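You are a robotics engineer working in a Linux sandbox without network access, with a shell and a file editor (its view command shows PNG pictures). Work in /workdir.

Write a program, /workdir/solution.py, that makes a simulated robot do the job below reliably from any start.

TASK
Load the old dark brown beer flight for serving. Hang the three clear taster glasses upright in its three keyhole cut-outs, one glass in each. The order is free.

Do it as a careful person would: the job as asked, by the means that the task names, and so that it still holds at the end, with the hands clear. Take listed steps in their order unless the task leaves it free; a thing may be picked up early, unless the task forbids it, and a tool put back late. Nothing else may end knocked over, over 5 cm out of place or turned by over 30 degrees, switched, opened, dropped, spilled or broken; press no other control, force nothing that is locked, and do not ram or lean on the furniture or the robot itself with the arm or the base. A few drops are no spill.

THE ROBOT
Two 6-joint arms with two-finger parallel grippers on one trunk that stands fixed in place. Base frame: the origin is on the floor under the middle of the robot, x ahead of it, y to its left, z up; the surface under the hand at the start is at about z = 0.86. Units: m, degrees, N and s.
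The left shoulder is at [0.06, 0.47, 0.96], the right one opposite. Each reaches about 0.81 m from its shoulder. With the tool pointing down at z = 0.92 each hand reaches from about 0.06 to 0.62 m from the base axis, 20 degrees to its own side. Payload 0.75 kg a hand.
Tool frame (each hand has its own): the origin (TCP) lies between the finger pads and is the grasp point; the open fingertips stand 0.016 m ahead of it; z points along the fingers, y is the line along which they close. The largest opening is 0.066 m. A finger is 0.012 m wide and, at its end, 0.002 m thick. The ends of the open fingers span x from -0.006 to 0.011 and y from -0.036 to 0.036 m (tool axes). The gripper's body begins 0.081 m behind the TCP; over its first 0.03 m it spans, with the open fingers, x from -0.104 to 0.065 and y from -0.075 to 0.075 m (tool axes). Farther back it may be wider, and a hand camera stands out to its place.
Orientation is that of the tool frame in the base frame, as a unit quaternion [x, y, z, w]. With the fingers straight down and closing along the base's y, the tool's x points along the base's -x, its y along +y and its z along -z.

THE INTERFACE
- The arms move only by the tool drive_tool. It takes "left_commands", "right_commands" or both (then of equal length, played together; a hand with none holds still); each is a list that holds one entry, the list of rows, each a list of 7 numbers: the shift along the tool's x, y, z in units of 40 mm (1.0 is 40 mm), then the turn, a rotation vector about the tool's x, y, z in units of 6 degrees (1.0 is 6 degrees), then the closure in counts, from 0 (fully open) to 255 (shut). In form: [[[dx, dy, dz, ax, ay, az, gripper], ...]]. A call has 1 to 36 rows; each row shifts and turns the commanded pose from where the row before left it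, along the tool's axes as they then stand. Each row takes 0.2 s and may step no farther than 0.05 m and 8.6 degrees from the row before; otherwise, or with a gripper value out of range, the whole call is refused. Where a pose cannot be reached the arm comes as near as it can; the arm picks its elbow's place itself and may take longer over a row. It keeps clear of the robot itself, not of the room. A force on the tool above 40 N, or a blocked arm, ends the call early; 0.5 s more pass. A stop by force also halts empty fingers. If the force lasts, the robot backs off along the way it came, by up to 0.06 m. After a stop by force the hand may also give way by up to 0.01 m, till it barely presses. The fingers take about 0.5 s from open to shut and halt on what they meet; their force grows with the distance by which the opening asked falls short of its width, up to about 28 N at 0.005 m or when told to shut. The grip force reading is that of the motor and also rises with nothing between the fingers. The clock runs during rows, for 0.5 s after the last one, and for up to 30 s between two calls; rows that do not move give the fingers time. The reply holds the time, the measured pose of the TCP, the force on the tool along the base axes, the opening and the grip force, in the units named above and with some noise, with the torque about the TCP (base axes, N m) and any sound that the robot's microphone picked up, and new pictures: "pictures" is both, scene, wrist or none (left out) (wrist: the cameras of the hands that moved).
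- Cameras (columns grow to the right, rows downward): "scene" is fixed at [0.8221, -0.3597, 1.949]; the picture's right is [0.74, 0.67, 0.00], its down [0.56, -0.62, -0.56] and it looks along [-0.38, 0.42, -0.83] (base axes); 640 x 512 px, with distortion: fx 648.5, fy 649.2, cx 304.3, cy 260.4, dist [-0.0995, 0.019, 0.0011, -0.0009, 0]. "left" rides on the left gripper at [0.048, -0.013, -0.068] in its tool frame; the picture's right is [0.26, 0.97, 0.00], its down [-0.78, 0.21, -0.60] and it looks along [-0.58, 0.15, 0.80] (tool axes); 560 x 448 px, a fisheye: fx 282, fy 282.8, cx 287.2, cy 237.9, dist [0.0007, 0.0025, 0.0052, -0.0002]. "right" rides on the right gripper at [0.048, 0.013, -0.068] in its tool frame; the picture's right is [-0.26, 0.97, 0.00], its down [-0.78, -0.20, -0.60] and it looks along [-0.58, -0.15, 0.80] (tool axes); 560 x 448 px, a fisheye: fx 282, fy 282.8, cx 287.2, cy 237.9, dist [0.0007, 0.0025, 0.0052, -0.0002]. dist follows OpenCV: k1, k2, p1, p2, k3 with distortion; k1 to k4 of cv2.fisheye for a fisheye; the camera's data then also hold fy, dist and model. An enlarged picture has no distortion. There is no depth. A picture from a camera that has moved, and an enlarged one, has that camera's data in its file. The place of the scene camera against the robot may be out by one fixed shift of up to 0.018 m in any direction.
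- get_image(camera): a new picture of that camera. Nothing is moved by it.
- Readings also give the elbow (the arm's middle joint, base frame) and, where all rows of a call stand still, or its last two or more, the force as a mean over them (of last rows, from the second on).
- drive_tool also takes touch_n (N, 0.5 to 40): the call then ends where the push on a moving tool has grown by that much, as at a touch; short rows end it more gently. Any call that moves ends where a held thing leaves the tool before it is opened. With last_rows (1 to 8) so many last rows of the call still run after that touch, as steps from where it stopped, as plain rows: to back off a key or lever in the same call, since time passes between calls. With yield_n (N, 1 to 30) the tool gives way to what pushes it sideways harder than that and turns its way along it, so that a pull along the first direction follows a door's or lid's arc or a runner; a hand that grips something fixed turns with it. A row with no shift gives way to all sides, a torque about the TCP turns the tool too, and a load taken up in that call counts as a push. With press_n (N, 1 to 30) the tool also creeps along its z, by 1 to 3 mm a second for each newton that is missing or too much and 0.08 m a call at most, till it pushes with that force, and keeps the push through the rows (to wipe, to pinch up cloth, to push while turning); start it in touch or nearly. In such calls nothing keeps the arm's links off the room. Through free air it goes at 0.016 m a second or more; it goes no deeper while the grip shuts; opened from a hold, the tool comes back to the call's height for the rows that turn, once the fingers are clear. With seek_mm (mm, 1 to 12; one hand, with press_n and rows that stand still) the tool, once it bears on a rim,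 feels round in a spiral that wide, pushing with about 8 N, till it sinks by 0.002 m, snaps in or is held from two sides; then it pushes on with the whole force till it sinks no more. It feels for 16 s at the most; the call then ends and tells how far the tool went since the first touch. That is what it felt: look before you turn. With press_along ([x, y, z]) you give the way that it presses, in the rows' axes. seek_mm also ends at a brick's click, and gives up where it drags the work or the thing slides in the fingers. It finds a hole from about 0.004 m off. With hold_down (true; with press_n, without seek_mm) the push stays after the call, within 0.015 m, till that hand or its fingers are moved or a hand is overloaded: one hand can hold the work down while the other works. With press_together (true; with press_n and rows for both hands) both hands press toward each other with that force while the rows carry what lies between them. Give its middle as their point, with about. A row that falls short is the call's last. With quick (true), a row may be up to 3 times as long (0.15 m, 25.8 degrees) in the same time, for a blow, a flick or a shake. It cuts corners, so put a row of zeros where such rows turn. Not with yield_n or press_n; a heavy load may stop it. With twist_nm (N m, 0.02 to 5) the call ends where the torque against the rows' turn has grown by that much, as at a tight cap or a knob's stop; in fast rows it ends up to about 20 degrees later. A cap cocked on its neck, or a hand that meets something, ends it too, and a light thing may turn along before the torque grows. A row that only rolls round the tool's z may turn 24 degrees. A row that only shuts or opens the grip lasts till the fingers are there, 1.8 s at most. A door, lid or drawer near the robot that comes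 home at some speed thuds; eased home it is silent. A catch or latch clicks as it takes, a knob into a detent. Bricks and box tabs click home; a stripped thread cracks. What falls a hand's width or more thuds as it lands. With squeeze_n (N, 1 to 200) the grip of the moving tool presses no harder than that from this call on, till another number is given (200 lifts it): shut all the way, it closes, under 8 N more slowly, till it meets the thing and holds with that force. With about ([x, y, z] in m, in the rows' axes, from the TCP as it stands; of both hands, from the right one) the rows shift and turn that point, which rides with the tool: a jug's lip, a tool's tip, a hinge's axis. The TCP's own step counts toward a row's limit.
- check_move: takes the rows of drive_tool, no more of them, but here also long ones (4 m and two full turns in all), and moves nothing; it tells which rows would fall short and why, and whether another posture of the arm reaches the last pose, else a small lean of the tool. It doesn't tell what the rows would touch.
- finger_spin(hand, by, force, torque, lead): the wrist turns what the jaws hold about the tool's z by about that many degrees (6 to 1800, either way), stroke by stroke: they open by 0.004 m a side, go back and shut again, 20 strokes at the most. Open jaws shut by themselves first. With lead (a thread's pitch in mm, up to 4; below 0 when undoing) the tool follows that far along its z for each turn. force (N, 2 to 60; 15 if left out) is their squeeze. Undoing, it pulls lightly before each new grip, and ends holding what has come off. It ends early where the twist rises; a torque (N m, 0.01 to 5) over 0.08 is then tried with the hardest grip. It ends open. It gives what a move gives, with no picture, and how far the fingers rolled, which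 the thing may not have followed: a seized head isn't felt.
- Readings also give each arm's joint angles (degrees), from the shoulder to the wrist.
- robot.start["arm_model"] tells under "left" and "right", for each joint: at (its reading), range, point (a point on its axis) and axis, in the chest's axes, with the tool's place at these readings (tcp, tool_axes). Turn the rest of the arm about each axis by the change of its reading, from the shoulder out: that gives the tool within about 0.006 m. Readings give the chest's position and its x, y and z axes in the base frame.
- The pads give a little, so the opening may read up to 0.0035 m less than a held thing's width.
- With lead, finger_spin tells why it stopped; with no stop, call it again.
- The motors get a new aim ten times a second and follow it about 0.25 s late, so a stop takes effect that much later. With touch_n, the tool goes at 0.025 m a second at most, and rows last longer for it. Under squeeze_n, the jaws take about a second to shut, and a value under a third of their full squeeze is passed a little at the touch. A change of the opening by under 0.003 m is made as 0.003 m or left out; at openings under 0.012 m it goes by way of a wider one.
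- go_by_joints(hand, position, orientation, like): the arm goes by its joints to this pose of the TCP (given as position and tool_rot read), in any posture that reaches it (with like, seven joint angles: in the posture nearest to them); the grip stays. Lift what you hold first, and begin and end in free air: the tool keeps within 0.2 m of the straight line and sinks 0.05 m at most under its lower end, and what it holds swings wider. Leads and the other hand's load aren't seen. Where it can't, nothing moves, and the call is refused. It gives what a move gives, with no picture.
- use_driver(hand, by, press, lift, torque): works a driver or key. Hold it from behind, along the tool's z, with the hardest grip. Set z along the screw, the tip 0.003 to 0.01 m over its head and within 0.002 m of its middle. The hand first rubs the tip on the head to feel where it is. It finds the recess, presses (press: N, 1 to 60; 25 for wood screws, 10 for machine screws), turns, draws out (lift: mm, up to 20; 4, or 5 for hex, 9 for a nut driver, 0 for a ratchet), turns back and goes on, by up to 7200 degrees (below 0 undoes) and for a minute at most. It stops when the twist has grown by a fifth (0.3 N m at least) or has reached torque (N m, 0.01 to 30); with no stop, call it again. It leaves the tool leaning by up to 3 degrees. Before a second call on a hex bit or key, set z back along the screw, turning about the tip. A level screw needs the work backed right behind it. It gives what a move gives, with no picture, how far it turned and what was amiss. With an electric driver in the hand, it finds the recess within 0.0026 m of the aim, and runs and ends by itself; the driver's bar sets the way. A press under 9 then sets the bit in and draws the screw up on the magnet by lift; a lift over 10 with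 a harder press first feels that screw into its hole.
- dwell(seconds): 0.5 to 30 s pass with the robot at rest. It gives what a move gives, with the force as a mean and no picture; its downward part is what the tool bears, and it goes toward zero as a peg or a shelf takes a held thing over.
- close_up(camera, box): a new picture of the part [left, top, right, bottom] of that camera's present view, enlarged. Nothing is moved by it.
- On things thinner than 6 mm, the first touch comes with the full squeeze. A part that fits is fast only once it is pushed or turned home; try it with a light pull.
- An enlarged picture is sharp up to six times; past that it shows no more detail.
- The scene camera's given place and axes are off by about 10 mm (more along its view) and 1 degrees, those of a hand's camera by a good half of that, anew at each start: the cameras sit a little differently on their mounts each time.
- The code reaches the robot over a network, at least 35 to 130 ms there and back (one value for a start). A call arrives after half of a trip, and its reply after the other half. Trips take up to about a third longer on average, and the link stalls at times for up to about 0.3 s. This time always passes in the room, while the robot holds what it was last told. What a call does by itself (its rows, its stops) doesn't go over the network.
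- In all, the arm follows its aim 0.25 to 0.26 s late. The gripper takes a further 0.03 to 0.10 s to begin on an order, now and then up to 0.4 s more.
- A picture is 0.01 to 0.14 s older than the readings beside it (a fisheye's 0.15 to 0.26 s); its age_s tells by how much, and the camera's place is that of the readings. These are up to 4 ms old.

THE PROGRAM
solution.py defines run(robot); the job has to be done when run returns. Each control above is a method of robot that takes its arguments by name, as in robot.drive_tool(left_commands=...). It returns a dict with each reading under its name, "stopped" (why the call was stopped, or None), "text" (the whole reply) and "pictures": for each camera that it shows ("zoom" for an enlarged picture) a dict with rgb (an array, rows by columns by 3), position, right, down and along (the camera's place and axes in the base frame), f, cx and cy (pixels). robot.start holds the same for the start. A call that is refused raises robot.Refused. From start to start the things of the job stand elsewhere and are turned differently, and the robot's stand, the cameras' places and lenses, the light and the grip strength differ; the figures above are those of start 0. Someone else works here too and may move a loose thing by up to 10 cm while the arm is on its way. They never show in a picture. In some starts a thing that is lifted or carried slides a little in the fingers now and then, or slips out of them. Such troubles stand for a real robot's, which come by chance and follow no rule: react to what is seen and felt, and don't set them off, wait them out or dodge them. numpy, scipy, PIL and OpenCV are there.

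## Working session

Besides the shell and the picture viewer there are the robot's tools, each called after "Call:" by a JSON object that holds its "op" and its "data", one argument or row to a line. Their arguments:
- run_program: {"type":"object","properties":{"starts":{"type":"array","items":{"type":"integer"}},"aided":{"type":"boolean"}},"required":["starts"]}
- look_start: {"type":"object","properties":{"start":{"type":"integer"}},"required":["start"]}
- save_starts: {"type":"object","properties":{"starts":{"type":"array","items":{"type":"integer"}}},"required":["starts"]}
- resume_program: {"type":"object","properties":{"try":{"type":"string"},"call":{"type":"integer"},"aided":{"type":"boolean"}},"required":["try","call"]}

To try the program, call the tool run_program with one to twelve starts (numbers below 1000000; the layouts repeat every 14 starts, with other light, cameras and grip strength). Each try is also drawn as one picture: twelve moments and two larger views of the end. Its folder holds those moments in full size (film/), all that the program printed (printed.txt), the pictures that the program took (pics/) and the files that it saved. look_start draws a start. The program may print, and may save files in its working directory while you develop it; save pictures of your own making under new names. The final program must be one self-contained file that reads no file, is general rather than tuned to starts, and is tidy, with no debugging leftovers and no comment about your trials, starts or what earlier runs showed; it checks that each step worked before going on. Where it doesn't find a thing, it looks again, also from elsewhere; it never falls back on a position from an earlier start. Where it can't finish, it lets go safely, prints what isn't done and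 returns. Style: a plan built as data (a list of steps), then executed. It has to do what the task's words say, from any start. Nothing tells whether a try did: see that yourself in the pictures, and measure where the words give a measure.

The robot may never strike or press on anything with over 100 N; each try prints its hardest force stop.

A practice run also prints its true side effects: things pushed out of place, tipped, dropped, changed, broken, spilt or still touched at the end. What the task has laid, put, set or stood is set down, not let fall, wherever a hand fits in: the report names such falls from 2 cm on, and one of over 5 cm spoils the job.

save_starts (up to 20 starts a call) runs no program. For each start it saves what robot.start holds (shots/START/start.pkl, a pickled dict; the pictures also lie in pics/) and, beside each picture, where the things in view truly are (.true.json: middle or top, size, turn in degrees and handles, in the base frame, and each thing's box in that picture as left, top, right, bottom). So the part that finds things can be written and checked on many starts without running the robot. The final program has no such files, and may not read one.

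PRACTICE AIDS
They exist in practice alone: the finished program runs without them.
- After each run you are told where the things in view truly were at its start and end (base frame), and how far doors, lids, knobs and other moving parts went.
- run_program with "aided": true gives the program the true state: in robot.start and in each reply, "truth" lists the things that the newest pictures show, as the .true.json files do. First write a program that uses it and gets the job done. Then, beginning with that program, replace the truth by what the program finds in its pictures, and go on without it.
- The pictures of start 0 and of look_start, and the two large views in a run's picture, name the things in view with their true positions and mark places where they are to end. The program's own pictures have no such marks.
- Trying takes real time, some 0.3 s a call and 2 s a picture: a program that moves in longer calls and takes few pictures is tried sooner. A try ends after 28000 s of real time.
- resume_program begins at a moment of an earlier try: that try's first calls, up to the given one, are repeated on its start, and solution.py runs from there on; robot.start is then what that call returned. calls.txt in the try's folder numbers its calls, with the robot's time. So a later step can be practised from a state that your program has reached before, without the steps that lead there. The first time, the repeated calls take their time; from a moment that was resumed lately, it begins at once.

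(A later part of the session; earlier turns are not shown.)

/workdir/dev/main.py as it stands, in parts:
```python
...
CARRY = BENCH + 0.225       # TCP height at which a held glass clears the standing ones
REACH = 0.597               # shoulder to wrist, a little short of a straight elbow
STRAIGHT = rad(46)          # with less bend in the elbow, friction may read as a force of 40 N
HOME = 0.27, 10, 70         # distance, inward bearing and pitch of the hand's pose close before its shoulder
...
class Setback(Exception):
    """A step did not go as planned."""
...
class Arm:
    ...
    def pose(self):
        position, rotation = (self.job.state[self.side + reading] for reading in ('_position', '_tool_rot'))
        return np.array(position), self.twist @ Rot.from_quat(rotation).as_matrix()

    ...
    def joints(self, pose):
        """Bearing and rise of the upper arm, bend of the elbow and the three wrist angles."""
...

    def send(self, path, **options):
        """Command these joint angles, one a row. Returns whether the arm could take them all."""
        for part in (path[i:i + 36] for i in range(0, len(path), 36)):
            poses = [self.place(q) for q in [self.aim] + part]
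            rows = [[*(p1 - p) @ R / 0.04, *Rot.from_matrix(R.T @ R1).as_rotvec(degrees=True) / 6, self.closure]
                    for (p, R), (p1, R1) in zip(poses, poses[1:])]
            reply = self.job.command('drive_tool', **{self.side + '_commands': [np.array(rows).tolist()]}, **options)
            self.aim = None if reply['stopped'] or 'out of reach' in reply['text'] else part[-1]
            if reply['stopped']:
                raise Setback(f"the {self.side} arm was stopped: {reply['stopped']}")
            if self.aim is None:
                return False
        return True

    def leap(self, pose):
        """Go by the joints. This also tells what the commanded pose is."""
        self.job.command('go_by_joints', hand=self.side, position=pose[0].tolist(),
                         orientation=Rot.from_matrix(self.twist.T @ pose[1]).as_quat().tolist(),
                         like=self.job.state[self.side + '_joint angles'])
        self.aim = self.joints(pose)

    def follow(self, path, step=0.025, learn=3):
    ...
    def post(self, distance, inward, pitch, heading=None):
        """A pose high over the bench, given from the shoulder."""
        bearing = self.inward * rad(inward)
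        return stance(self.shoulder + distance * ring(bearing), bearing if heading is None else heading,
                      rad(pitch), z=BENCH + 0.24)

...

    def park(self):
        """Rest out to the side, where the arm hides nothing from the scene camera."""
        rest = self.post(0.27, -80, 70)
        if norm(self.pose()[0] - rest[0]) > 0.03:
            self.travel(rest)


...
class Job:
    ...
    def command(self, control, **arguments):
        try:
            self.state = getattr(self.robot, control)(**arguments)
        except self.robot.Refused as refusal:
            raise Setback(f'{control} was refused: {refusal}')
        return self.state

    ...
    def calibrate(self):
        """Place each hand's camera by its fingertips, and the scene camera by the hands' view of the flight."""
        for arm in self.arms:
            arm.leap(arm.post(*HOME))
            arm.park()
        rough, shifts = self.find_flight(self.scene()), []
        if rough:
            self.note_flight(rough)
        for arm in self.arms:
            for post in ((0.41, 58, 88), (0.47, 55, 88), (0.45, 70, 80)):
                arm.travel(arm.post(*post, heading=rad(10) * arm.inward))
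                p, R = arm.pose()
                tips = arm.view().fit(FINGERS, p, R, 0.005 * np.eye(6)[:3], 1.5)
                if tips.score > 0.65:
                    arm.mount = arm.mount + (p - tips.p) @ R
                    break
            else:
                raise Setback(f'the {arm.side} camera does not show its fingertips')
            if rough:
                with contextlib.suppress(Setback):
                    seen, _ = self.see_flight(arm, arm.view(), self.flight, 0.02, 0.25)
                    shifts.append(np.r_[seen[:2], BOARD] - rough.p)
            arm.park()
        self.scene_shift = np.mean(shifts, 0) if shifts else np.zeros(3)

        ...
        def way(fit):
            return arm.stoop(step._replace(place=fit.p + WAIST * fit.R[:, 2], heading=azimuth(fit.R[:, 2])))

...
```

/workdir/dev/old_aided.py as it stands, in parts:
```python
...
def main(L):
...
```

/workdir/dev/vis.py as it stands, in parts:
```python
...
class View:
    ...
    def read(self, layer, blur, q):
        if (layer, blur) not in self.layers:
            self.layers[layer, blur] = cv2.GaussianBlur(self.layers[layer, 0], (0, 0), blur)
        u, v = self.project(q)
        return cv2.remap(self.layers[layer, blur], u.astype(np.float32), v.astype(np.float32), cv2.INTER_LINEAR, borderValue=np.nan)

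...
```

```bash
cd /workdir; python - <<'E'
s=open('dev/main.py').read()
def rep(old,new):
    global s
    assert s.count(old)==1,old
    s=s.replace(old,new)
rep('''    def send(self, path, **options):
''','''    def order(self, control, aim, **arguments):
        """Call a control that leaves the arm commanded to the joint angles aim, unless it is stopped on the way."""
        reply = self.job.command(control, **arguments)
        self.aim = None if reply['stopped'] else aim
        if reply['stopped']:
            raise Setback(f"the {self.side} arm was stopped: {reply['stopped']}")
        return reply

    def send(self, path, **options):
''')
rep('''            reply = self.job.command('drive_tool', **{self.side + '_commands': [np.array(rows).tolist()]}, **options)
            self.aim = None if reply['stopped'] or 'out of reach' in reply['text'] else part[-1]
            if reply['stopped']:
                raise Setback(f"the {self.side} arm was stopped: {reply['stopped']}")
            if self.aim is None:
                return False
''','''            reply = self.order('drive_tool', part[-1], **{self.side + '_commands': [np.array(rows).tolist()]}, **options)
            if 'out of reach' in reply['text']:
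                self.aim = None
                return False
''')
rep('''        self.job.command('go_by_joints', hand=self.side, position=pose[0].tolist(),
                         orientation=Rot.from_matrix(self.twist.T @ pose[1]).as_quat().tolist(),
                         like=self.job.state[self.side + '_joint angles'])
        self.aim = self.joints(pose)
''','''        self.order('go_by_joints', self.joints(pose), hand=self.side, position=pose[0].tolist(),
                   orientation=Rot.from_matrix(self.twist.T @ pose[1]).as_quat().tolist(),
                   like=self.job.state[self.side + '_joint angles'])
''')
rep('''    def park(self):
''','''    def come_home(self):
        """From any pose to that before the shoulder. A hand that is far out first draws back along its fingers."""
        p, R = self.pose()
        if p[0] > OPEN:
            self.leap((p - (p[0] - OPEN + 0.03) * R[:, 2], R))
        self.leap(self.post(*HOME))

    def park(self):
''')
rep('''            arm.leap(arm.post(*HOME))
''','''            arm.come_home()
''')
rep('''REACH = 0.597 ''','''OPEN = 0.45                 # up to this far ahead, nothing stands or hangs at that height
REACH = 0.597 ''')
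rep("""            reply = self.order('drive_tool', part[-1], **{self.side + '_commands': [np.array(rows).tolist()]}, **options)
            if 'out of reach' in reply['text']:
""","""            options[self.side + '_commands'] = [np.array(rows).tolist()]
            if 'out of reach' in self.order('drive_tool', part[-1], **options)['text']:
""")
open('dev/main.py','w').write(s)
E
awk 'length>120' dev/main.py; diff dev/main_v15.py dev/main.py; cp dev/main.py dev/main_v16.py; cp dev/main.py solution.py; grep -h "go_by_joints" -A0 runs/041_start3000/calls.txt | head
```

```text
32a33
> OPEN = 0.45                 # up to this far ahead, nothing stands or hangs at that height
392a394,401
>     def order(self, control, aim, **arguments):
>         """Call a control that leaves the arm commanded to the joint angles aim, unless it is stopped on the way."""
>         reply = self.job.command(control, **arguments)
>         self.aim = None if reply['stopped'] else aim
>         if reply['stopped']:
>             raise Setback(f"the {self.side} arm was stopped: {reply['stopped']}")
>         return reply
> 
399,403c408,410
<             reply = self.job.command('drive_tool', **{self.side + '_commands': [np.array(rows).tolist()]}, **options)
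<             self.aim = None if reply['stopped'] or 'out of reach' in reply['text'] else part[-1]
<             if reply['stopped']:
<                 raise Setback(f"the {self.side} arm was stopped: {reply['stopped']}")
<             if self.aim is None:
---
>             options[self.side + '_commands'] = [np.array(rows).tolist()]
>             if 'out of reach' in self.order('drive_tool', part[-1], **options)['text']:
>                 self.aim = None
409,412c416,418
<         self.job.command('go_by_joints', hand=self.side, position=pose[0].tolist(),
<                          orientation=Rot.from_matrix(self.twist.T @ pose[1]).as_quat().tolist(),
<                          like=self.job.state[self.side + '_joint angles'])
<         self.aim = self.joints(pose)
---
>         self.order('go_by_joints', self.joints(pose), hand=self.side, position=pose[0].tolist(),
>                    orientation=Rot.from_matrix(self.twist.T @ pose[1]).as_quat().tolist(),
>                    like=self.job.state[self.side + '_joint angles'])
522a529,535
>     def come_home(self):
>         """From any pose to that before the shoulder. A hand that is far out first draws back along its fingers."""
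>         p, R = self.pose()
>         if p[0] > OPEN:
>             self.leap((p - (p[0] - OPEN + 0.03) * R[:, 2], R))
>         self.leap(self.post(*HOME))
> 
819c832
<             arm.leap(arm.post(*HOME))
---
>             arm.come_home()
1 1.7 s go_by_joints
--
3 9.6 s go_by_joints
```

Call:
{"op": "run_program", "data": {
  "starts": [3001,4323]
}}

```text
start 3001: the program ran to its end; ended at 465 s after 221 calls; force stops 0; side effects: none; picture: runs/045_start3001/film.png
truly, at the start (base frame, m): taster glass middle [0.508, 0.336, 0.913], turned -26.0 degrees; taster glass middle [0.415, 0.034, 0.913], turned 57.0 degrees; taster glass middle [0.416, -0.205, 0.913], turned 69.0 degrees; old beer flight third keyhole top [0.601, 0.01, 0.906], turned -90.0 degrees; work light button middle [0.51, 0.418, 1.153], slid to -0.0 (shut 0.0, open 0.002); computer power button middle [0.823, 0.56, 1.035], slid to -0.0 (shut 0.0, open 0.002); small-headed carriage bolt middle [0.575, -0.033, 0.917], turned -90.0 degrees; grimy carriage bolt middle [0.577, 0.235, 0.917], turned -90.0 degrees; grimy carriage bolt middle [0.693, 0.233, 0.917], turned -90.0 degrees; old beer flight middle [0.633, 0.1, 0.959], turned -90.0 degrees; first toolbox latch middle [0.806, 0.162, 0.958], turned to -0.0 degrees (shut 0.0, open 80.0)
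truly, at the end (base frame, m): taster glass middle [0.602, 0.19, 0.96], turned 80.0 degrees; old beer flight first keyhole top [0.602, 0.19, 0.906], turned -90.0 degrees; taster glass middle [0.601, 0.1, 0.964], turned -38.0 degrees; old beer flight second keyhole top [0.602, 0.1, 0.906], turned -90.0 degrees; taster glass middle [0.601, 0.01, 0.963], turned 16.0 degrees; old beer flight third keyhole top [0.601, 0.01, 0.906], turned -90.0 degrees
truly, parts that move: work light button slides from 0 (shut) to 2 (open) mm: -0 at the start, -0 to -0 on the way, -0 at the end; computer power button slides from 0 (shut) to 2 (open) mm: -0 at the start, -0 to -0 on the way, -0 at the end; first toolbox latch turns from 0 (shut) to 80 (open) degrees: -0 at the start, -0 to -0 on the way, -0 at the end; top supply drawer slides from 0 (shut) to 360 (open) mm: 0 at the start, 0 to 0 on the way, 0 at the end; top tool drawer slides from 0 (shut) to 360 (open) mm: 0 at the start, 0 to 0 on the way, 0 at the end; second toolbox latch turns from 0 (shut) to 80 (open) degrees: -0 at the start, -0 to -0 on the way, -0 at the end; toolbox handle turns from 0 (shut) to 90 (open) degrees: -0 at the start, -0 to -0 on the way, -0 at the end; toolbox lid turns from 0 (shut) to 100 (open) degrees: -0 at the start, -0 to -0 on the way, -0 at the end
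Done: a glass hangs in each of the three keyholes.

start 4323: the program ran to its end; ended at 598 s after 288 calls; force stops 0; side effects: none; picture: runs/045_start4323/film.png
truly, at the start (base frame, m): taster glass middle [0.536, 0.385, 0.913], turned 97.0 degrees; old beer flight first keyhole top [0.602, 0.24, 0.906], turned -90.0 degrees; taster glass middle [0.354, 0.069, 0.913], turned 129.0 degrees; taster glass middle [0.588, -0.054, 0.913], turned -102.0 degrees; old beer flight third keyhole top [0.601, 0.06, 0.906], turned -90.0 degrees; grimy carriage bolt middle [0.577, 0.285, 0.917], turned -90.0 degrees; small-headed carriage bolt middle [0.575, 0.017, 0.917], turned -90.0 degrees; old beer flight middle [0.633, 0.15, 0.959], turned -90.0 degrees; grimy carriage bolt middle [0.693, 0.283, 0.917], turned -90.0 degrees; grimy carriage bolt middle [0.691, 0.025, 0.917], turned -90.0 degrees; top tool drawer middle [0.452, 0.119, 0.713], slid to 0.0 (shut 0.0, open 0.36); first toolbox latch middle [0.806, 0.212, 0.958], turned to -0.0 degrees (shut 0.0, open 80.0)
truly, at the end (base frame, m): taster glass middle [0.602, 0.241, 0.963], turned 17.0 degrees; old beer flight first keyhole top [0.602, 0.241, 0.906], turned -90.0 degrees; taster glass middle [0.601, 0.15, 0.96], turned 76.0 degrees; old beer flight second keyhole top [0.601, 0.15, 0.906], turned -90.0 degrees; taster glass middle [0.6, 0.06, 0.963], turned 139.0 degrees; old beer flight third keyhole top [0.6, 0.06, 0.906], turned -90.0 degrees
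truly, parts that move: top tool drawer slides from 0 (shut) to 360 (open) mm: 0 at the start, 0 to 0 on the way, 0 at the end; first toolbox latch turns from 0 (shut) to 80 (open) degrees: -0 at the start, -0 to -0 on the way, -0 at the end; top supply drawer slides from 0 (shut) to 360 (open) mm: 0 at the start, 0 to 0 on the way, 0 at the end; work light button slides from 0 (shut) to 2 (open) mm: -0 at the start, -0 to -0 on the way, -0 at the end; second toolbox latch turns from 0 (shut) to 80 (open) degrees: -0 at the start, -0 to -0 on the way, -0 at the end; toolbox handle turns from 0 (shut) to 90 (open) degrees: -0 at the start, -0 to -0 on the way, -0 at the end; computer power button slides from 0 (shut) to 2 (open) mm: -0 at the start, -0 to -0 on the way, -0 at the end
Looking again, because the glass is not where it was.
Done: a glass hangs in each of the three keyholes.
```

```bash
cd /workdir; sed -i 's/# up to this far ahead, nothing stands or hangs at that height/# up to this far ahead, nothing is in the way of a raised hand/' dev/main.py; cp dev/main.py dev/main_v16.py; cp dev/main.py solution.py; sed -n 26,42p solution.py; md5sum solution.py
```

```text
BENCH = 0.86
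BOARD = BENCH + 0.109       # top of the flight
SEAT = -0.0605              # foot of a hung glass, from the top of the flight
GRIP = 0.080                # TCP over the foot of a held glass
WAIST = 0.060               # the same for a glass that is picked up from its side
SHY = 0.003                 # TCP short of its axis, so that the open fingers have room round it
CARRY = BENCH + 0.225       # TCP height at which a held glass clears the standing ones
OPEN = 0.45                 # up to this far ahead, nothing is in the way of a raised hand
REACH = 0.597               # shoulder to wrist, a little short of a straight elbow
STRAIGHT = rad(46)          # with less bend in the elbow, friction may read as a force of 40 N
HOME = 0.27, 10, 70         # distance, inward bearing and pitch of the hand's pose close before its shoulder
SQUEEZE = 20                # grip force, N
UPRIGHT = rad(6.0)          # a hung glass that leans more is seated anew
ROUNDS = 15                 # plans that are tried before giving up

# action names a method of Job; place is a point or a keyhole's number; roll and draw are for a fallen glass.
Step = namedtuple('Step', 'action arm place heading pitch roll draw', defaults=(None,) * 6)
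a156c32a644d603dd99de9311254ec04  solution.py
```

Call:
{"op": "run_program", "data": {
  "starts": [3012,3013,3014,3015,3016,3017,3018,3019,3020,3021,3022,3023]
}}

```text
start 3012: the program ran to its end; ended at 747 s after 308 calls; force stops 0; side effects: none; picture: runs/046_start3012/film.png
truly, at the start (base frame, m): taster glass middle [0.418, 0.3, 0.913], turned 177.0 degrees; old beer flight first keyhole top [0.552, 0.14, 0.906], turned -90.0 degrees; taster glass middle [0.284, 0.005, 0.913], turned 82.0 degrees; taster glass middle [0.403, -0.218, 0.913], turned -111.0 degrees; old beer flight third keyhole top [0.551, -0.04, 0.906], turned -90.0 degrees; small-headed carriage bolt middle [0.525, -0.083, 0.917], turned -90.0 degrees; grimy carriage bolt middle [0.527, 0.184, 0.917], turned -90.0 degrees; old beer flight middle [0.583, 0.05, 0.959], turned -90.0 degrees; grimy carriage bolt middle [0.643, 0.183, 0.917], turned -90.0 degrees; grimy carriage bolt middle [0.641, -0.075, 0.917], turned -90.0 degrees
truly, at the end (base frame, m): taster glass middle [0.551, 0.14, 0.962], turned 173.0 degrees; old beer flight first keyhole top [0.552, 0.14, 0.906], turned -90.0 degrees; taster glass middle [0.551, 0.05, 0.963], turned 113.0 degrees; old beer flight second keyhole top [0.551, 0.05, 0.906], turned -90.0 degrees; taster glass middle [0.551, -0.04, 0.963], turned -138.0 degrees; old beer flight third keyhole top [0.551, -0.04, 0.906], turned -90.0 degrees
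truly, parts that move: top tool drawer slides from 0 (shut) to 360 (open) mm: 0 at the start, 0 to 0 on the way, 0 at the end; first toolbox latch turns from 0 (shut) to 80 (open) degrees: -0 at the start, -0 to -0 on the way, -0 at the end; work light button slides from 0 (shut) to 2 (open) mm: -0 at the start, -0 to -0 on the way, -0 at the end; second toolbox latch turns from 0 (shut) to 80 (open) degrees: -0 at the start, -0 to -0 on the way, -0 at the end; toolbox handle turns from 0 (shut) to 90 (open) degrees: -0 at the start, -0 to -0 on the way, -0 at the end; computer power button slides from 0 (shut) to 2 (open) mm: -0 at the start, -0 to -0 on the way, -0 at the end
Looking again, because the glass has slid in the fingers.
Done: a glass hangs in each of the three keyholes.

start 3013: the program ran to its end; ended at 466 s after 216 calls; force stops 0; side effects: none; picture: runs/046_start3013/film.png
truly, at the start (base frame, m): taster glass middle [0.447, 0.275, 0.913], turned -80.0 degrees; old beer flight first keyhole top [0.602, 0.19, 0.906], turned -90.0 degrees; taster glass middle [0.346, -0.038, 0.913], turned -55.0 degrees; old beer flight second keyhole top [0.602, 0.1, 0.906], turned -90.0 degrees; taster glass middle [0.424, -0.195, 0.913], turned -130.0 degrees; old beer flight third keyhole top [0.601, 0.01, 0.906], turned -90.0 degrees; grimy carriage bolt middle [0.577, 0.234, 0.917], turned -90.0 degrees; small-headed carriage bolt middle [0.575, -0.033, 0.917], turned -90.0 degrees; old beer flight middle [0.633, 0.1, 0.959], turned -90.0 degrees; top tool drawer middle [0.452, 0.069, 0.713], slid to 0.0 (shut 0.0, open 0.36); grimy carriage bolt middle [0.693, 0.233, 0.917], turned -90.0 degrees
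truly, at the end (base frame, m): taster glass middle [0.602, 0.19, 0.96], turned -78.0 degrees; old beer flight first keyhole top [0.603, 0.19, 0.906], turned -89.0 degrees; taster glass middle [0.603, 0.1, 0.96], turned -27.0 degrees; old beer flight second keyhole top [0.603, 0.1, 0.906], turned -89.0 degrees; taster glass middle [0.603, 0.01, 0.961], turned -131.0 degrees; old beer flight third keyhole top [0.603, 0.01, 0.906], turned -89.0 degrees
truly, parts that move: top tool drawer slides from 0 (shut) to 360 (open) mm: 0 at the start, 0 to 0 on the way, 0 at the end; top supply drawer slides from 0 (shut) to 360 (open) mm: 0 at the start, 0 to 0 on the way, 0 at the end; first toolbox latch turns from 0 (shut) to 80 (open) degrees: -0 at the start, -0 to -0 on the way, -0 at the end; second toolbox latch turns from 0 (shut) to 80 (open) degrees: -0 at the start, -0 to -0 on the way, -0 at the end; toolbox handle turns from 0 (shut) to 90 (open) degrees: -0 at the start, -0 to -0 on the way, -0 at the end; toolbox lid turns from 0 (shut) to 100 (open) degrees: -0 at the start, -0 to -0 on the way, -0 at the end; work light button slides from 0 (shut) to 2 (open) mm: -0 at the start, -0 to -0 on the way, -0 at the end
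Done: a glass hangs in each of the three keyholes.

start 3014: the program ran to its end; ended at 726 s after 333 calls; force stops 0; side effects: none; picture: runs/046_start3014/film.png
truly, at the start (base frame, m): taster glass middle [0.482, 0.034, 0.913], turned -177.0 degrees; old beer flight first keyhole top [0.652, 0.14, 0.906], turned -90.0 degrees; taster glass middle [0.424, -0.151, 0.913], turned -141.0 degrees; old beer flight second keyhole top [0.652, 0.05, 0.906], turned -90.0 degrees; taster glass middle [0.673, -0.205, 0.913], turned -58.0 degrees; old beer flight third keyhole top [0.651, -0.04, 0.906], turned -90.0 degrees; work light button middle [0.56, 0.368, 1.153], slid to -0.0 (shut 0.0, open 0.002); small-headed carriage bolt middle [0.625, -0.083, 0.917], turned -90.0 degrees; grimy carriage bolt middle [0.627, 0.184, 0.917], turned -90.0 degrees; old beer flight middle [0.683, 0.05, 0.959], turned -90.0 degrees; top tool drawer middle [0.502, 0.019, 0.713], slid to 0.0 (shut 0.0, open 0.36)
truly, at the end (base frame, m): taster glass middle [0.651, 0.138, 0.96], turned -75.0 degrees; old beer flight first keyhole top [0.652, 0.139, 0.906], turned -90.0 degrees; taster glass middle [0.652, 0.048, 0.963], turned -120.0 degrees; old beer flight second keyhole top [0.652, 0.048, 0.906], turned -90.0 degrees; taster glass middle [0.652, -0.042, 0.963], turned -117.0 degrees; old beer flight third keyhole top [0.652, -0.042, 0.906], turned -90.0 degrees
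truly, parts that move: work light button slides from 0 (shut) to 2 (open) mm: -0 at the start, -0 to -0 on the way, -0 at the end; top tool drawer slides from 0 (shut) to 360 (open) mm: 0 at the start, 0 to 0 on the way, 0 at the end; first toolbox latch turns from 0 (shut) to 80 (open) degrees: -0 at the start, -0 to -0 on the way, -0 at the end; second toolbox latch turns from 0 (shut) to 80 (open) degrees: -0 at the start, -0 to -0 on the way, -0 at the end; toolbox handle turns from 0 (shut) to 90 (open) degrees: -0 at the start, -0 to -0 on the way, -0 at the end; toolbox lid turns from 0 (shut) to 100 (open) degrees: -0 at the start, -0 to -0 on the way, -0 at the end
Looking again, because the glass is not where it was.
Looking again, because the glass did not go down into its keyhole.
Done: a glass hangs in each of the three keyholes.

start 3015: the program ran to its end; ended at 687 s after 333 calls; force stops 0; side effects: none; picture: runs/046_start3015/film.png
truly, at the start (base frame, m): taster glass middle [0.508, 0.336, 0.913], turned -26.0 degrees; taster glass middle [0.415, 0.034, 0.913], turned 57.0 degrees; old beer flight second keyhole top [0.602, 0.1, 0.906], turned -90.0 degrees; taster glass middle [0.416, -0.205, 0.913], turned 69.0 degrees; old beer flight third keyhole top [0.601, 0.01, 0.906], turned -90.0 degrees; small-headed carriage bolt middle [0.575, -0.033, 0.917], turned -90.0 degrees; old beer flight middle [0.633, 0.1, 0.959], turned -90.0 degrees; work light button middle [0.51, 0.418, 1.153], slid to -0.0 (shut 0.0, open 0.002); top tool drawer middle [0.452, 0.069, 0.713], slid to 0.0 (shut 0.0, open 0.36); grimy carriage bolt middle [0.577, 0.235, 0.917], turned -90.0 degrees; grimy carriage bolt middle [0.691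, -0.025, 0.917], turned -90.0 degrees
truly, at the end (base frame, m): taster glass middle [0.601, 0.19, 0.96], turned -28.0 degrees; old beer flight first keyhole top [0.602, 0.19, 0.906], turned -90.0 degrees; taster glass middle [0.602, 0.1, 0.963], turned 66.0 degrees; old beer flight second keyhole top [0.602, 0.1, 0.906], turned -90.0 degrees; taster glass middle [0.601, 0.01, 0.963], turned 68.0 degrees; old beer flight third keyhole top [0.601, 0.01, 0.906], turned -90.0 degrees
truly, parts that move: work light button slides from 0 (shut) to 2 (open) mm: -0 at the start, -0 to -0 on the way, -0 at the end; top tool drawer slides from 0 (shut) to 360 (open) mm: 0 at the start, 0 to 0 on the way, 0 at the end; top supply drawer slides from 0 (shut) to 360 (open) mm: 0 at the start, 0 to 0 on the way, 0 at the end; first toolbox latch turns from 0 (shut) to 80 (open) degrees: -0 at the start, -0 to -0 on the way, -0 at the end; second toolbox latch turns from 0 (shut) to 80 (open) degrees: -0 at the start, -0 to -0 on the way, -0 at the end; toolbox handle turns from 0 (shut) to 90 (open) degrees: -0 at the start, -0 to -0 on the way, -0 at the end; toolbox lid turns from 0 (shut) to 100 (open) degrees: -0 at the start, -0 to -0 on the way, -0 at the end; computer power button slides from 0 (shut) to 2 (open) mm: -0 at the start, -0 to -0 on the way, -0 at the end
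Looking again, because the glass has slid in the fingers.
Looking again, because the glass has slid in the fingers.
Done: a glass hangs in each of the three keyholes.

start 3016: the program ran to its end; ended at 535 s after 246 calls; force stops 0; side effects: none; picture: runs/046_start3016/film.png
truly, at the start (base frame, m): taster glass middle [0.353, 0.251, 0.913], turned 91.0 degrees; old beer flight first keyhole top [0.602, 0.14, 0.906], turned -90.0 degrees; taster glass middle [0.405, -0.016, 0.913], turned 45.0 degrees; old beer flight second keyhole top [0.602, 0.05, 0.906], turned -90.0 degrees; taster glass middle [0.425, -0.202, 0.913], turned -117.0 degrees; old beer flight third keyhole top [0.601, -0.04, 0.906], turned -90.0 degrees; grimy carriage bolt middle [0.577, 0.184, 0.917], turned -90.0 degrees; small-headed carriage bolt middle [0.575, -0.083, 0.917], turned -90.0 degrees; old beer flight middle [0.633, 0.05, 0.959], turned -90.0 degrees; grimy carriage bolt middle [0.693, 0.183, 0.917], turned -90.0 degrees; top tool drawer middle [0.452, 0.019, 0.713], slid to 0.0 (shut 0.0, open 0.36)
truly, at the end (base frame, m): taster glass middle [0.602, 0.14, 0.959], turned 104.0 degrees; old beer flight first keyhole top [0.602, 0.14, 0.906], turned -90.0 degrees; taster glass middle [0.602, 0.05, 0.963], turned 66.0 degrees; old beer flight second keyhole top [0.602, 0.05, 0.906], turned -90.0 degrees; taster glass middle [0.6, -0.04, 0.96], turned -127.0 degrees; old beer flight third keyhole top [0.601, -0.04, 0.906], turned -90.0 degrees
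truly, parts that move: top tool drawer slides from 0 (shut) to 360 (open) mm: 0 at the start, 0 to 0 on the way, 0 at the end; top supply drawer slides from 0 (shut) to 360 (open) mm: 0 at the start, 0 to 0 on the way, 0 at the end; first toolbox latch turns from 0 (shut) to 80 (open) degrees: -0 at the start, -0 to -0 on the way, -0 at the end; second toolbox latch turns from 0 (shut) to 80 (open) degrees: -0 at the start, -0 to -0 on the way, -0 at the end; toolbox handle turns from 0 (shut) to 90 (open) degrees: -0 at the start, -0 to -0 on the way, -0 at the end; work light button slides from 0 (shut) to 2 (open) mm: -0 at the start, -0 to -0 on the way, -0 at the end
Looking again, because the glass is not where it was.
Done: a glass hangs in each of the three keyholes.

start 3017: the program ran to its end; ended at 521 s after 240 calls; force stops 0; side effects: none; picture: runs/046_start3017/film.png
truly, at the start (base frame, m): taster glass middle [0.44, 0.32, 0.913], turned 103.0 degrees; old beer flight first keyhole top [0.602, 0.19, 0.906], turned -90.0 degrees; taster glass middle [0.405, -0.122, 0.913], turned -68.0 degrees; old beer flight second keyhole top [0.602, 0.1, 0.906], turned -90.0 degrees; taster glass middle [0.526, -0.172, 0.913], turned -44.0 degrees; old beer flight third keyhole top [0.601, 0.01, 0.906], turned -90.0 degrees; small-headed carriage bolt middle [0.575, -0.033, 0.917], turned -90.0 degrees; grimy carriage bolt middle [0.577, 0.235, 0.917], turned -90.0 degrees; old beer flight middle [0.633, 0.1, 0.959], turned -90.0 degrees; top tool drawer middle [0.452, 0.069, 0.713], slid to 0.0 (shut 0.0, open 0.36); grimy carriage bolt middle [0.691, -0.025, 0.917], turned -90.0 degrees
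truly, at the end (base frame, m): taster glass middle [0.601, 0.191, 0.96], turned 1.0 degrees; old beer flight first keyhole top [0.602, 0.191, 0.906], turned -90.0 degrees; taster glass middle [0.602, 0.101, 0.962], turned 98.0 degrees; old beer flight second keyhole top [0.602, 0.1, 0.906], turned -90.0 degrees; taster glass middle [0.601, 0.011, 0.962], turned -30.0 degrees; old beer flight third keyhole top [0.601, 0.011, 0.906], turned -90.0 degrees
truly, parts that move: top tool drawer slides from 0 (shut) to 360 (open) mm: 0 at the start, 0 to 0 on the way, 0 at the end; top supply drawer slides from 0 (shut) to 360 (open) mm: 0 at the start, 0 to 0 on the way, 0 at the end; work light button slides from 0 (shut) to 2 (open) mm: -0 at the start, -0 to -0 on the way, -0 at the end; first toolbox latch turns from 0 (shut) to 80 (open) degrees: -0 at the start, -0 to -0 on the way, -0 at the end; second toolbox latch turns from 0 (shut) to 80 (open) degrees: -0 at the start, -0 to -0 on the way, -0 at the end; toolbox handle turns from 0 (shut) to 90 (open) degrees: -0 at the start, -0 to -0 on the way, -0 at the end; toolbox lid turns from 0 (shut) to 100 (open) degrees: -0 at the start, -0 to -0 on the way, -0 at the end
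Done: a glass hangs in each of the three keyholes.

start 3018: the program ran to its end; ended at 515 s after 224 calls; force stops 0; side effects: none; picture: runs/046_start3018/film.png
truly, at the start (base frame, m): taster glass middle [0.364, 0.184, 0.913], turned -37.0 degrees; old beer flight first keyhole top [0.602, 0.19, 0.906], turned -90.0 degrees; taster glass middle [0.338, 0.076, 0.913], turned 121.0 degrees; old beer flight second keyhole top [0.602, 0.1, 0.906], turned -90.0 degrees; taster glass middle [0.382, -0.083, 0.913], turned 75.0 degrees; old beer flight third keyhole top [0.601, 0.01, 0.906], turned -90.0 degrees; small-headed carriage bolt middle [0.575, -0.033, 0.917], turned -90.0 degrees; grimy carriage bolt middle [0.577, 0.235, 0.917], turned -90.0 degrees; old beer flight middle [0.633, 0.1, 0.959], turned -90.0 degrees; top tool drawer middle [0.452, 0.069, 0.713], slid to 0.0 (shut 0.0, open 0.36); grimy carriage bolt middle [0.691, -0.025, 0.917], turned -90.0 degrees
truly, at the end (base frame, m): taster glass middle [0.599, 0.19, 0.965], turned -19.0 degrees; old beer flight first keyhole top [0.602, 0.19, 0.906], turned -90.0 degrees; taster glass middle [0.601, 0.1, 0.962], turned 148.0 degrees; old beer flight second keyhole top [0.601, 0.1, 0.906], turned -90.0 degrees; taster glass middle [0.6, 0.01, 0.962], turned 20.0 degrees; old beer flight third keyhole top [0.601, 0.01, 0.906], turned -90.0 degrees
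truly, parts that move: top tool drawer slides from 0 (shut) to 360 (open) mm: 0 at the start, 0 to 0 on the way, 0 at the end; top supply drawer slides from 0 (shut) to 360 (open) mm: 0 at the start, 0 to 0 on the way, 0 at the end; first toolbox latch turns from 0 (shut) to 80 (open) degrees: -0 at the start, -0 to -0 on the way, -0 at the end; second toolbox latch turns from 0 (shut) to 80 (open) degrees: -0 at the start, -0 to -0 on the way, -0 at the end; toolbox handle turns from 0 (shut) to 90 (open) degrees: -0 at the start, -0 to -0 on the way, -0 at the end; toolbox lid turns from 0 (shut) to 100 (open) degrees: -0 at the start, -0 to -0 on the way, -0 at the end; work light button slides from 0 (shut) to 2 (open) mm: -0 at the start, -0 to -0 on the way, -0 at the end
Looking again, because the glass is not where it was.
Done: a glass hangs in each of the three keyholes.

start 3019: the program ran to its end; ended at 448 s after 200 calls; force stops 0; side effects: none; picture: runs/046_start3019/film.png
truly, at the start (base frame, m): taster glass middle [0.421, 0.355, 0.913], turned -115.0 degrees; old beer flight first keyhole top [0.602, 0.24, 0.906], turned -90.0 degrees; taster glass middle [0.393, 0.137, 0.913], turned -82.0 degrees; old beer flight second keyhole top [0.602, 0.15, 0.906], turned -90.0 degrees; taster glass middle [0.484, -0.03, 0.913], turned 0.0 degrees; old beer flight third keyhole top [0.601, 0.06, 0.906], turned -90.0 degrees; grimy carriage bolt middle [0.577, 0.285, 0.917], turned -90.0 degrees; small-headed carriage bolt middle [0.575, 0.017, 0.917], turned -90.0 degrees; old beer flight middle [0.633, 0.15, 0.959], turned -90.0 degrees; grimy carriage bolt middle [0.693, 0.283, 0.917], turned -90.0 degrees; top tool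 drawer middle [0.452, 0.119, 0.713], slid to 0.0 (shut 0.0, open 0.36); grimy carriage bolt middle [0.691, 0.025, 0.917], turned -90.0 degrees
truly, at the end (base frame, m): taster glass middle [0.599, 0.241, 0.963], turned 21.0 degrees; old beer flight first keyhole top [0.602, 0.24, 0.906], turned -90.0 degrees; taster glass middle [0.6, 0.15, 0.963], turned -61.0 degrees; old beer flight second keyhole top [0.601, 0.15, 0.906], turned -90.0 degrees; taster glass middle [0.6, 0.06, 0.96], turned -127.0 degrees; old beer flight third keyhole top [0.6, 0.06, 0.906], turned -90.0 degrees
truly, parts that move: top tool drawer slides from 0 (shut) to 360 (open) mm: 0 at the start, 0 to 0 on the way, 0 at the end; top supply drawer slides from 0 (shut) to 360 (open) mm: 0 at the start, 0 to 0 on the way, 0 at the end; work light button slides from 0 (shut) to 2 (open) mm: -0 at the start, -0 to -0 on the way, -0 at the end; first toolbox latch turns from 0 (shut) to 80 (open) degrees: -0 at the start, -0 to -0 on the way, -0 at the end; second toolbox latch turns from 0 (shut) to 80 (open) degrees: -0 at the start, -0 to -0 on the way, -0 at the end; toolbox handle turns from 0 (shut) to 90 (open) degrees: -0 at the start, -0 to -0 on the way, -0 at the end; toolbox lid turns from 0 (shut) to 100 (open) degrees: -0 at the start, -0 to -0 on the way, -0 at the end; middle tool drawer slides from 0 (shut) to 360 (open) mm: 0 at the start, 0 to 0 on the way, 0 at the end
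Done: a glass hangs in each of the three keyholes.

start 3020: the program ran to its end; ended at 475 s after 203 calls; force stops 0; side effects: none; picture: runs/046_start3020/film.png
truly, at the start (base frame, m): taster glass middle [0.353, 0.19, 0.913], turned 137.0 degrees; old beer flight first keyhole top [0.552, 0.19, 0.906], turned -90.0 degrees; taster glass middle [0.42, -0.011, 0.913], turned -17.0 degrees; old beer flight second keyhole top [0.552, 0.1, 0.906], turned -90.0 degrees; taster glass middle [0.491, -0.174, 0.913], turned -162.0 degrees; old beer flight third keyhole top [0.551, 0.01, 0.906], turned -90.0 degrees; grimy carriage bolt middle [0.527, 0.235, 0.917], turned -90.0 degrees; small-headed carriage bolt middle [0.525, -0.033, 0.917], turned -90.0 degrees; old beer flight middle [0.583, 0.1, 0.959], turned -90.0 degrees; grimy carriage bolt middle [0.643, 0.233, 0.917], turned -90.0 degrees; top tool drawer middle [0.402, 0.069, 0.713], slid to 0.0 (shut 0.0, open 0.36); grimy carriage bolt middle [0.641, -0.025, 0.917], turned -90.0 degrees
truly, at the end (base frame, m): taster glass middle [0.552, 0.19, 0.961], turned 5.0 degrees; old beer flight first keyhole top [0.552, 0.19, 0.906], turned -90.0 degrees; taster glass middle [0.552, 0.099, 0.96], turned 156.0 degrees; old beer flight second keyhole top [0.552, 0.099, 0.906], turned -90.0 degrees; taster glass middle [0.552, 0.01, 0.962], turned -134.0 degrees; old beer flight third keyhole top [0.552, 0.01, 0.906], turned -90.0 degrees
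truly, parts that move: top tool drawer slides from 0 (shut) to 360 (open) mm: 0 at the start, 0 to 0 on the way, 0 at the end; top supply drawer slides from 0 (shut) to 360 (open) mm: 0 at the start, 0 to 0 on the way, 0 at the end; first toolbox latch turns from 0 (shut) to 80 (open) degrees: -0 at the start, -0 to -0 on the way, -0 at the end; second toolbox latch turns from 0 (shut) to 80 (open) degrees: -0 at the start, -0 to -0 on the way, -0 at the end; toolbox handle turns from 0 (shut) to 90 (open) degrees: -0 at the start, -0 to -0 on the way, -0 at the end; toolbox lid turns from 0 (shut) to 100 (open) degrees: -0 at the start, -0 to -0 on the way, -0 at the end; work light button slides from 0 (shut) to 2 (open) mm: -0 at the start, -0 to -0 on the way, -0 at the end
Done: a glass hangs in each of the three keyholes.

start 3021: the program ran to its end; ended at 571 s after 273 calls; force stops 0; side effects: none; picture: runs/046_start3021/film.png
truly, at the start (base frame, m): taster glass middle [0.536, 0.385, 0.913], turned 97.0 degrees; taster glass middle [0.354, 0.069, 0.913], turned 129.0 degrees; taster glass middle [0.588, -0.054, 0.913], turned -102.0 degrees; small-headed carriage bolt middle [0.575, 0.017, 0.917], turned -90.0 degrees; old beer flight middle [0.633, 0.15, 0.959], turned -90.0 degrees; grimy carriage bolt middle [0.691, 0.025, 0.917], turned -90.0 degrees; top tool drawer middle [0.452, 0.119, 0.713], slid to 0.0 (shut 0.0, open 0.36)
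truly, at the end (base frame, m): taster glass middle [0.599, 0.241, 0.964], turned -10.0 degrees; old beer flight first keyhole top [0.602, 0.24, 0.906], turned -90.0 degrees; taster glass middle [0.6, 0.15, 0.962], turned 162.0 degrees; old beer flight second keyhole top [0.601, 0.15, 0.906], turned -90.0 degrees; taster glass middle [0.6, 0.06, 0.96], turned 76.0 degrees; old beer flight third keyhole top [0.6, 0.06, 0.906], turned -90.0 degrees
truly, parts that move: top tool drawer slides from 0 (shut) to 360 (open) mm: 0 at the start, 0 to 0 on the way, 0 at the end; top supply drawer slides from 0 (shut) to 360 (open) mm: 0 at the start, 0 to 0 on the way, 0 at the end; first toolbox latch turns from 0 (shut) to 80 (open) degrees: -0 at the start, -0 to -0 on the way, -0 at the end; work light button slides from 0 (shut) to 2 (open) mm: -0 at the start, -0 to -0 on the way, -0 at the end; computer power button slides from 0 (shut) to 2 (open) mm: -0 at the start, -0 to -0 on the way, -0 at the end; second toolbox latch turns from 0 (shut) to 80 (open) degrees: -0 at the start, -0 to -0 on the way, -0 at the end; toolbox handle turns from 0 (shut) to 90 (open) degrees: -0 at the start, -0 to -0 on the way, -0 at the end; toolbox lid turns from 0 (shut) to 100 (open) degrees: -0 at the start, -0 to -0 on the way, -0 at the end
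Done: a glass hangs in each of the three keyholes.

start 3022: the program ran to its end; ended at 513 s after 256 calls; force stops 0; side effects: none; picture: runs/046_start3022/film.png
truly, at the start (base frame, m): taster glass middle [0.441, 0.289, 0.913], turned -132.0 degrees; old beer flight first keyhole top [0.552, 0.14, 0.906], turned -90.0 degrees; taster glass middle [0.305, 0.064, 0.913], turned -28.0 degrees; old beer flight second keyhole top [0.552, 0.05, 0.906], turned -90.0 degrees; taster glass middle [0.344, -0.17, 0.913], turned -167.0 degrees; old beer flight third keyhole top [0.551, -0.04, 0.906], turned -90.0 degrees; grimy carriage bolt middle [0.527, 0.185, 0.917], turned -90.0 degrees; small-headed carriage bolt middle [0.525, -0.083, 0.917], turned -90.0 degrees; old beer flight middle [0.583, 0.05, 0.959], turned -90.0 degrees; grimy carriage bolt middle [0.643, 0.183, 0.917], turned -90.0 degrees; grimy carriage bolt middle [0.641, -0.075, 0.917], turned -90.0 degrees
truly, at the end (base frame, m): taster glass middle [0.552, 0.141, 0.961], turned -133.0 degrees; old beer flight first keyhole top [0.552, 0.142, 0.906], turned -90.0 degrees; taster glass middle [0.551, 0.051, 0.963], turned -16.0 degrees; old beer flight second keyhole top [0.551, 0.051, 0.906], turned -90.0 degrees; taster glass middle [0.55, -0.039, 0.96], turned 180.0 degrees; old beer flight third keyhole top [0.55, -0.039, 0.906], turned -90.0 degrees
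truly, parts that move: top tool drawer slides from 0 (shut) to 360 (open) mm: 0 at the start, 0 to 0 on the way, 0 at the end; top supply drawer slides from 0 (shut) to 360 (open) mm: 0 at the start, 0 to 0 on the way, 0 at the end; second toolbox latch turns from 0 (shut) to 80 (open) degrees: -0 at the start, -0 to -0 on the way, -0 at the end; first toolbox latch turns from 0 (shut) to 80 (open) degrees: -0 at the start, -0 to -0 on the way, -0 at the end; toolbox handle turns from 0 (shut) to 90 (open) degrees: -0 at the start, -0 to -0 on the way, -0 at the end; toolbox lid turns from 0 (shut) to 100 (open) degrees: -0 at the start, -0 to -0 on the way, -0 at the end; work light button slides from 0 (shut) to 2 (open) mm: -0 at the start, -0 to -0 on the way, -0 at the end; computer power button slides from 0 (shut) to 2 (open) mm: -0 at the start, -0 to -0 on the way, -0 at the end
Done: a glass hangs in each of the three keyholes.

start 3023: the program ran to its end; ended at 671 s after 302 calls; force stops 1, the hardest at 40 N; side effects: none; picture: runs/046_start3023/film.png
truly, at the start (base frame, m): taster glass middle [0.325, 0.212, 0.913], turned 118.0 degrees; old beer flight first keyhole top [0.602, 0.19, 0.906], turned -90.0 degrees; taster glass middle [0.333, -0.087, 0.913], turned 167.0 degrees; old beer flight second keyhole top [0.602, 0.1, 0.906], turned -90.0 degrees; taster glass middle [0.505, -0.168, 0.913], turned 109.0 degrees; old beer flight third keyhole top [0.601, 0.01, 0.906], turned -90.0 degrees; grimy carriage bolt middle [0.577, 0.234, 0.917], turned -90.0 degrees; small-headed carriage bolt middle [0.575, -0.033, 0.917], turned -90.0 degrees; old beer flight middle [0.633, 0.1, 0.959], turned -90.0 degrees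; top tool drawer middle [0.452, 0.069, 0.713], slid to 0.0 (shut 0.0, open 0.36); grimy carriage bolt middle [0.693, 0.233, 0.917], turned -90.0 degrees; grimy carriage bolt middle [0.691, -0.025, 0.917], turned -90.0 degrees
truly, at the end (base frame, m): taster glass middle [0.601, 0.189, 0.962], turned 134.0 degrees; old beer flight first keyhole top [0.602, 0.189, 0.906], turned -90.0 degrees; taster glass middle [0.602, 0.099, 0.962], turned -161.0 degrees; old beer flight second keyhole top [0.602, 0.099, 0.906], turned -90.0 degrees; taster glass middle [0.602, 0.009, 0.963], turned 142.0 degrees; old beer flight third keyhole top [0.602, 0.009, 0.906], turned -90.0 degrees
truly, parts that move: top tool drawer slides from 0 (shut) to 360 (open) mm: 0 at the start, 0 to 0 on the way, 0 at the end; top supply drawer slides from 0 (shut) to 360 (open) mm: 0 at the start, 0 to 0 on the way, 0 at the end; first toolbox latch turns from 0 (shut) to 80 (open) degrees: -0 at the start, -0 to -0 on the way, -0 at the end; second toolbox latch turns from 0 (shut) to 80 (open) degrees: -0 at the start, -0 to -0 on the way, -0 at the end; toolbox handle turns from 0 (shut) to 90 (open) degrees: -0 at the start, -0 to -0 on the way, -0 at the end; toolbox lid turns from 0 (shut) to 100 (open) degrees: -0 at the start, -0 to -0 on the way, -0 at the end; work light button slides from 0 (shut) to 2 (open) mm: -0 at the start, -0 to -0 on the way, -0 at the end
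Looking again, because the right arm was stopped: stopped in row 2 (right hand): the force on the tool passed its limit at 40 N (the readings are from after the stop); the commanded pose is now the measured one.
Looking again, because the glass is not where it was.
Done: a glass hangs in each of the three keyholes.
```

```bash
cd /workdir; grep -n "go_by_joints" runs/046_start3023/calls.txt runs/046_start3014/calls.txt | cut -c1-80; ls runs/046_start3018/film | tail -4; ls runs/046_start3018/pics/*.png | tail -4; n=$(grep "go_by_joints" runs/046_start3023/calls.txt | sed -n 3p | cut -d' ' -f1); sed -n "$((n-8)),$((n+4))p" runs/046_start3023/calls.txt; ls runs/046_start3023/pics/*.png | xargs -n1 basename | tr '\n' ' ' | sed 's/.png//g' | cut -c1-1500
```

```text
runs/046_start3023/calls.txt:1:1 1.6 s go_by_joints
runs/046_start3023/calls.txt:3:3 10.0 s go_by_joints
runs/046_start3023/calls.txt:130:130 273.3 s go_by_joints
runs/046_start3014/calls.txt:1:1 1.8 s go_by_joints
runs/046_start3014/calls.txt:3:3 9.8 s go_by_joints
08_303s.png
09_373s.png
10_445s.png
11_515s.png
runs/046_start3018/pics/240_scene.png
runs/046_start3018/pics/243_left.png
runs/046_start3018/pics/249_left.png
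runs/046_start3018/pics/255_right.png
122 263.5 s drive_tool
123 265.9 s drive_tool
124 266.9 s drive_tool
125 268.0 s drive_tool
126 269.0 s drive_tool
127 270.3 s drive_tool
128 271.7 s drive_tool
129 271.9 s get_image
130 273.3 s go_by_joints
131 275.6 s drive_tool
132 278.6 s drive_tool
133 281.7 s drive_tool
134 285.3 s drive_tool
000_left 000_right 000_scene 007_scene 011_left 012_left 019_right 020_right 024_scene 025_zoom 027_zoom 028_zoom 032_left 035_left 037_left 040_left 042_left 044_left 047_left 049_left 051_left 054_left 056_left 059_left 060_scene 062_left 065_left 068_left 072_left 074_left 077_left 079_left 082_left 092_left 097_scene 098_zoom 100_zoom 104_right 106_right 108_right 110_right 113_right 115_right 117_right 119_right 121_right 129_right 131_right 133_right 136_right 138_right 140_right 141_scene 143_right 145_right 154_right 162_right 164_right 167_right 174_right 180_right 184_scene 185_zoom 186_zoom 190_left 192_left 197_scene 198_zoom 199_zoom 203_left 205_left 207_left 209_left 211_left 214_left 217_left 219_left 221_left 223_left 225_left 227_left 228_scene 230_left 232_left 237_left 239_left 244_left 246_left 248_left 251_left 262_left 266_scene 267_zoom 269_left 271_left 273_left 276_left 278_left 281_left 283_left 288_left 290_left 292_left 294_left 296_left 299_left 300_scene 302_left 304_left 308_left 310_left 312_left 314_left 316_left 321_left 325_scene 327_left 333_left 338_left 
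```

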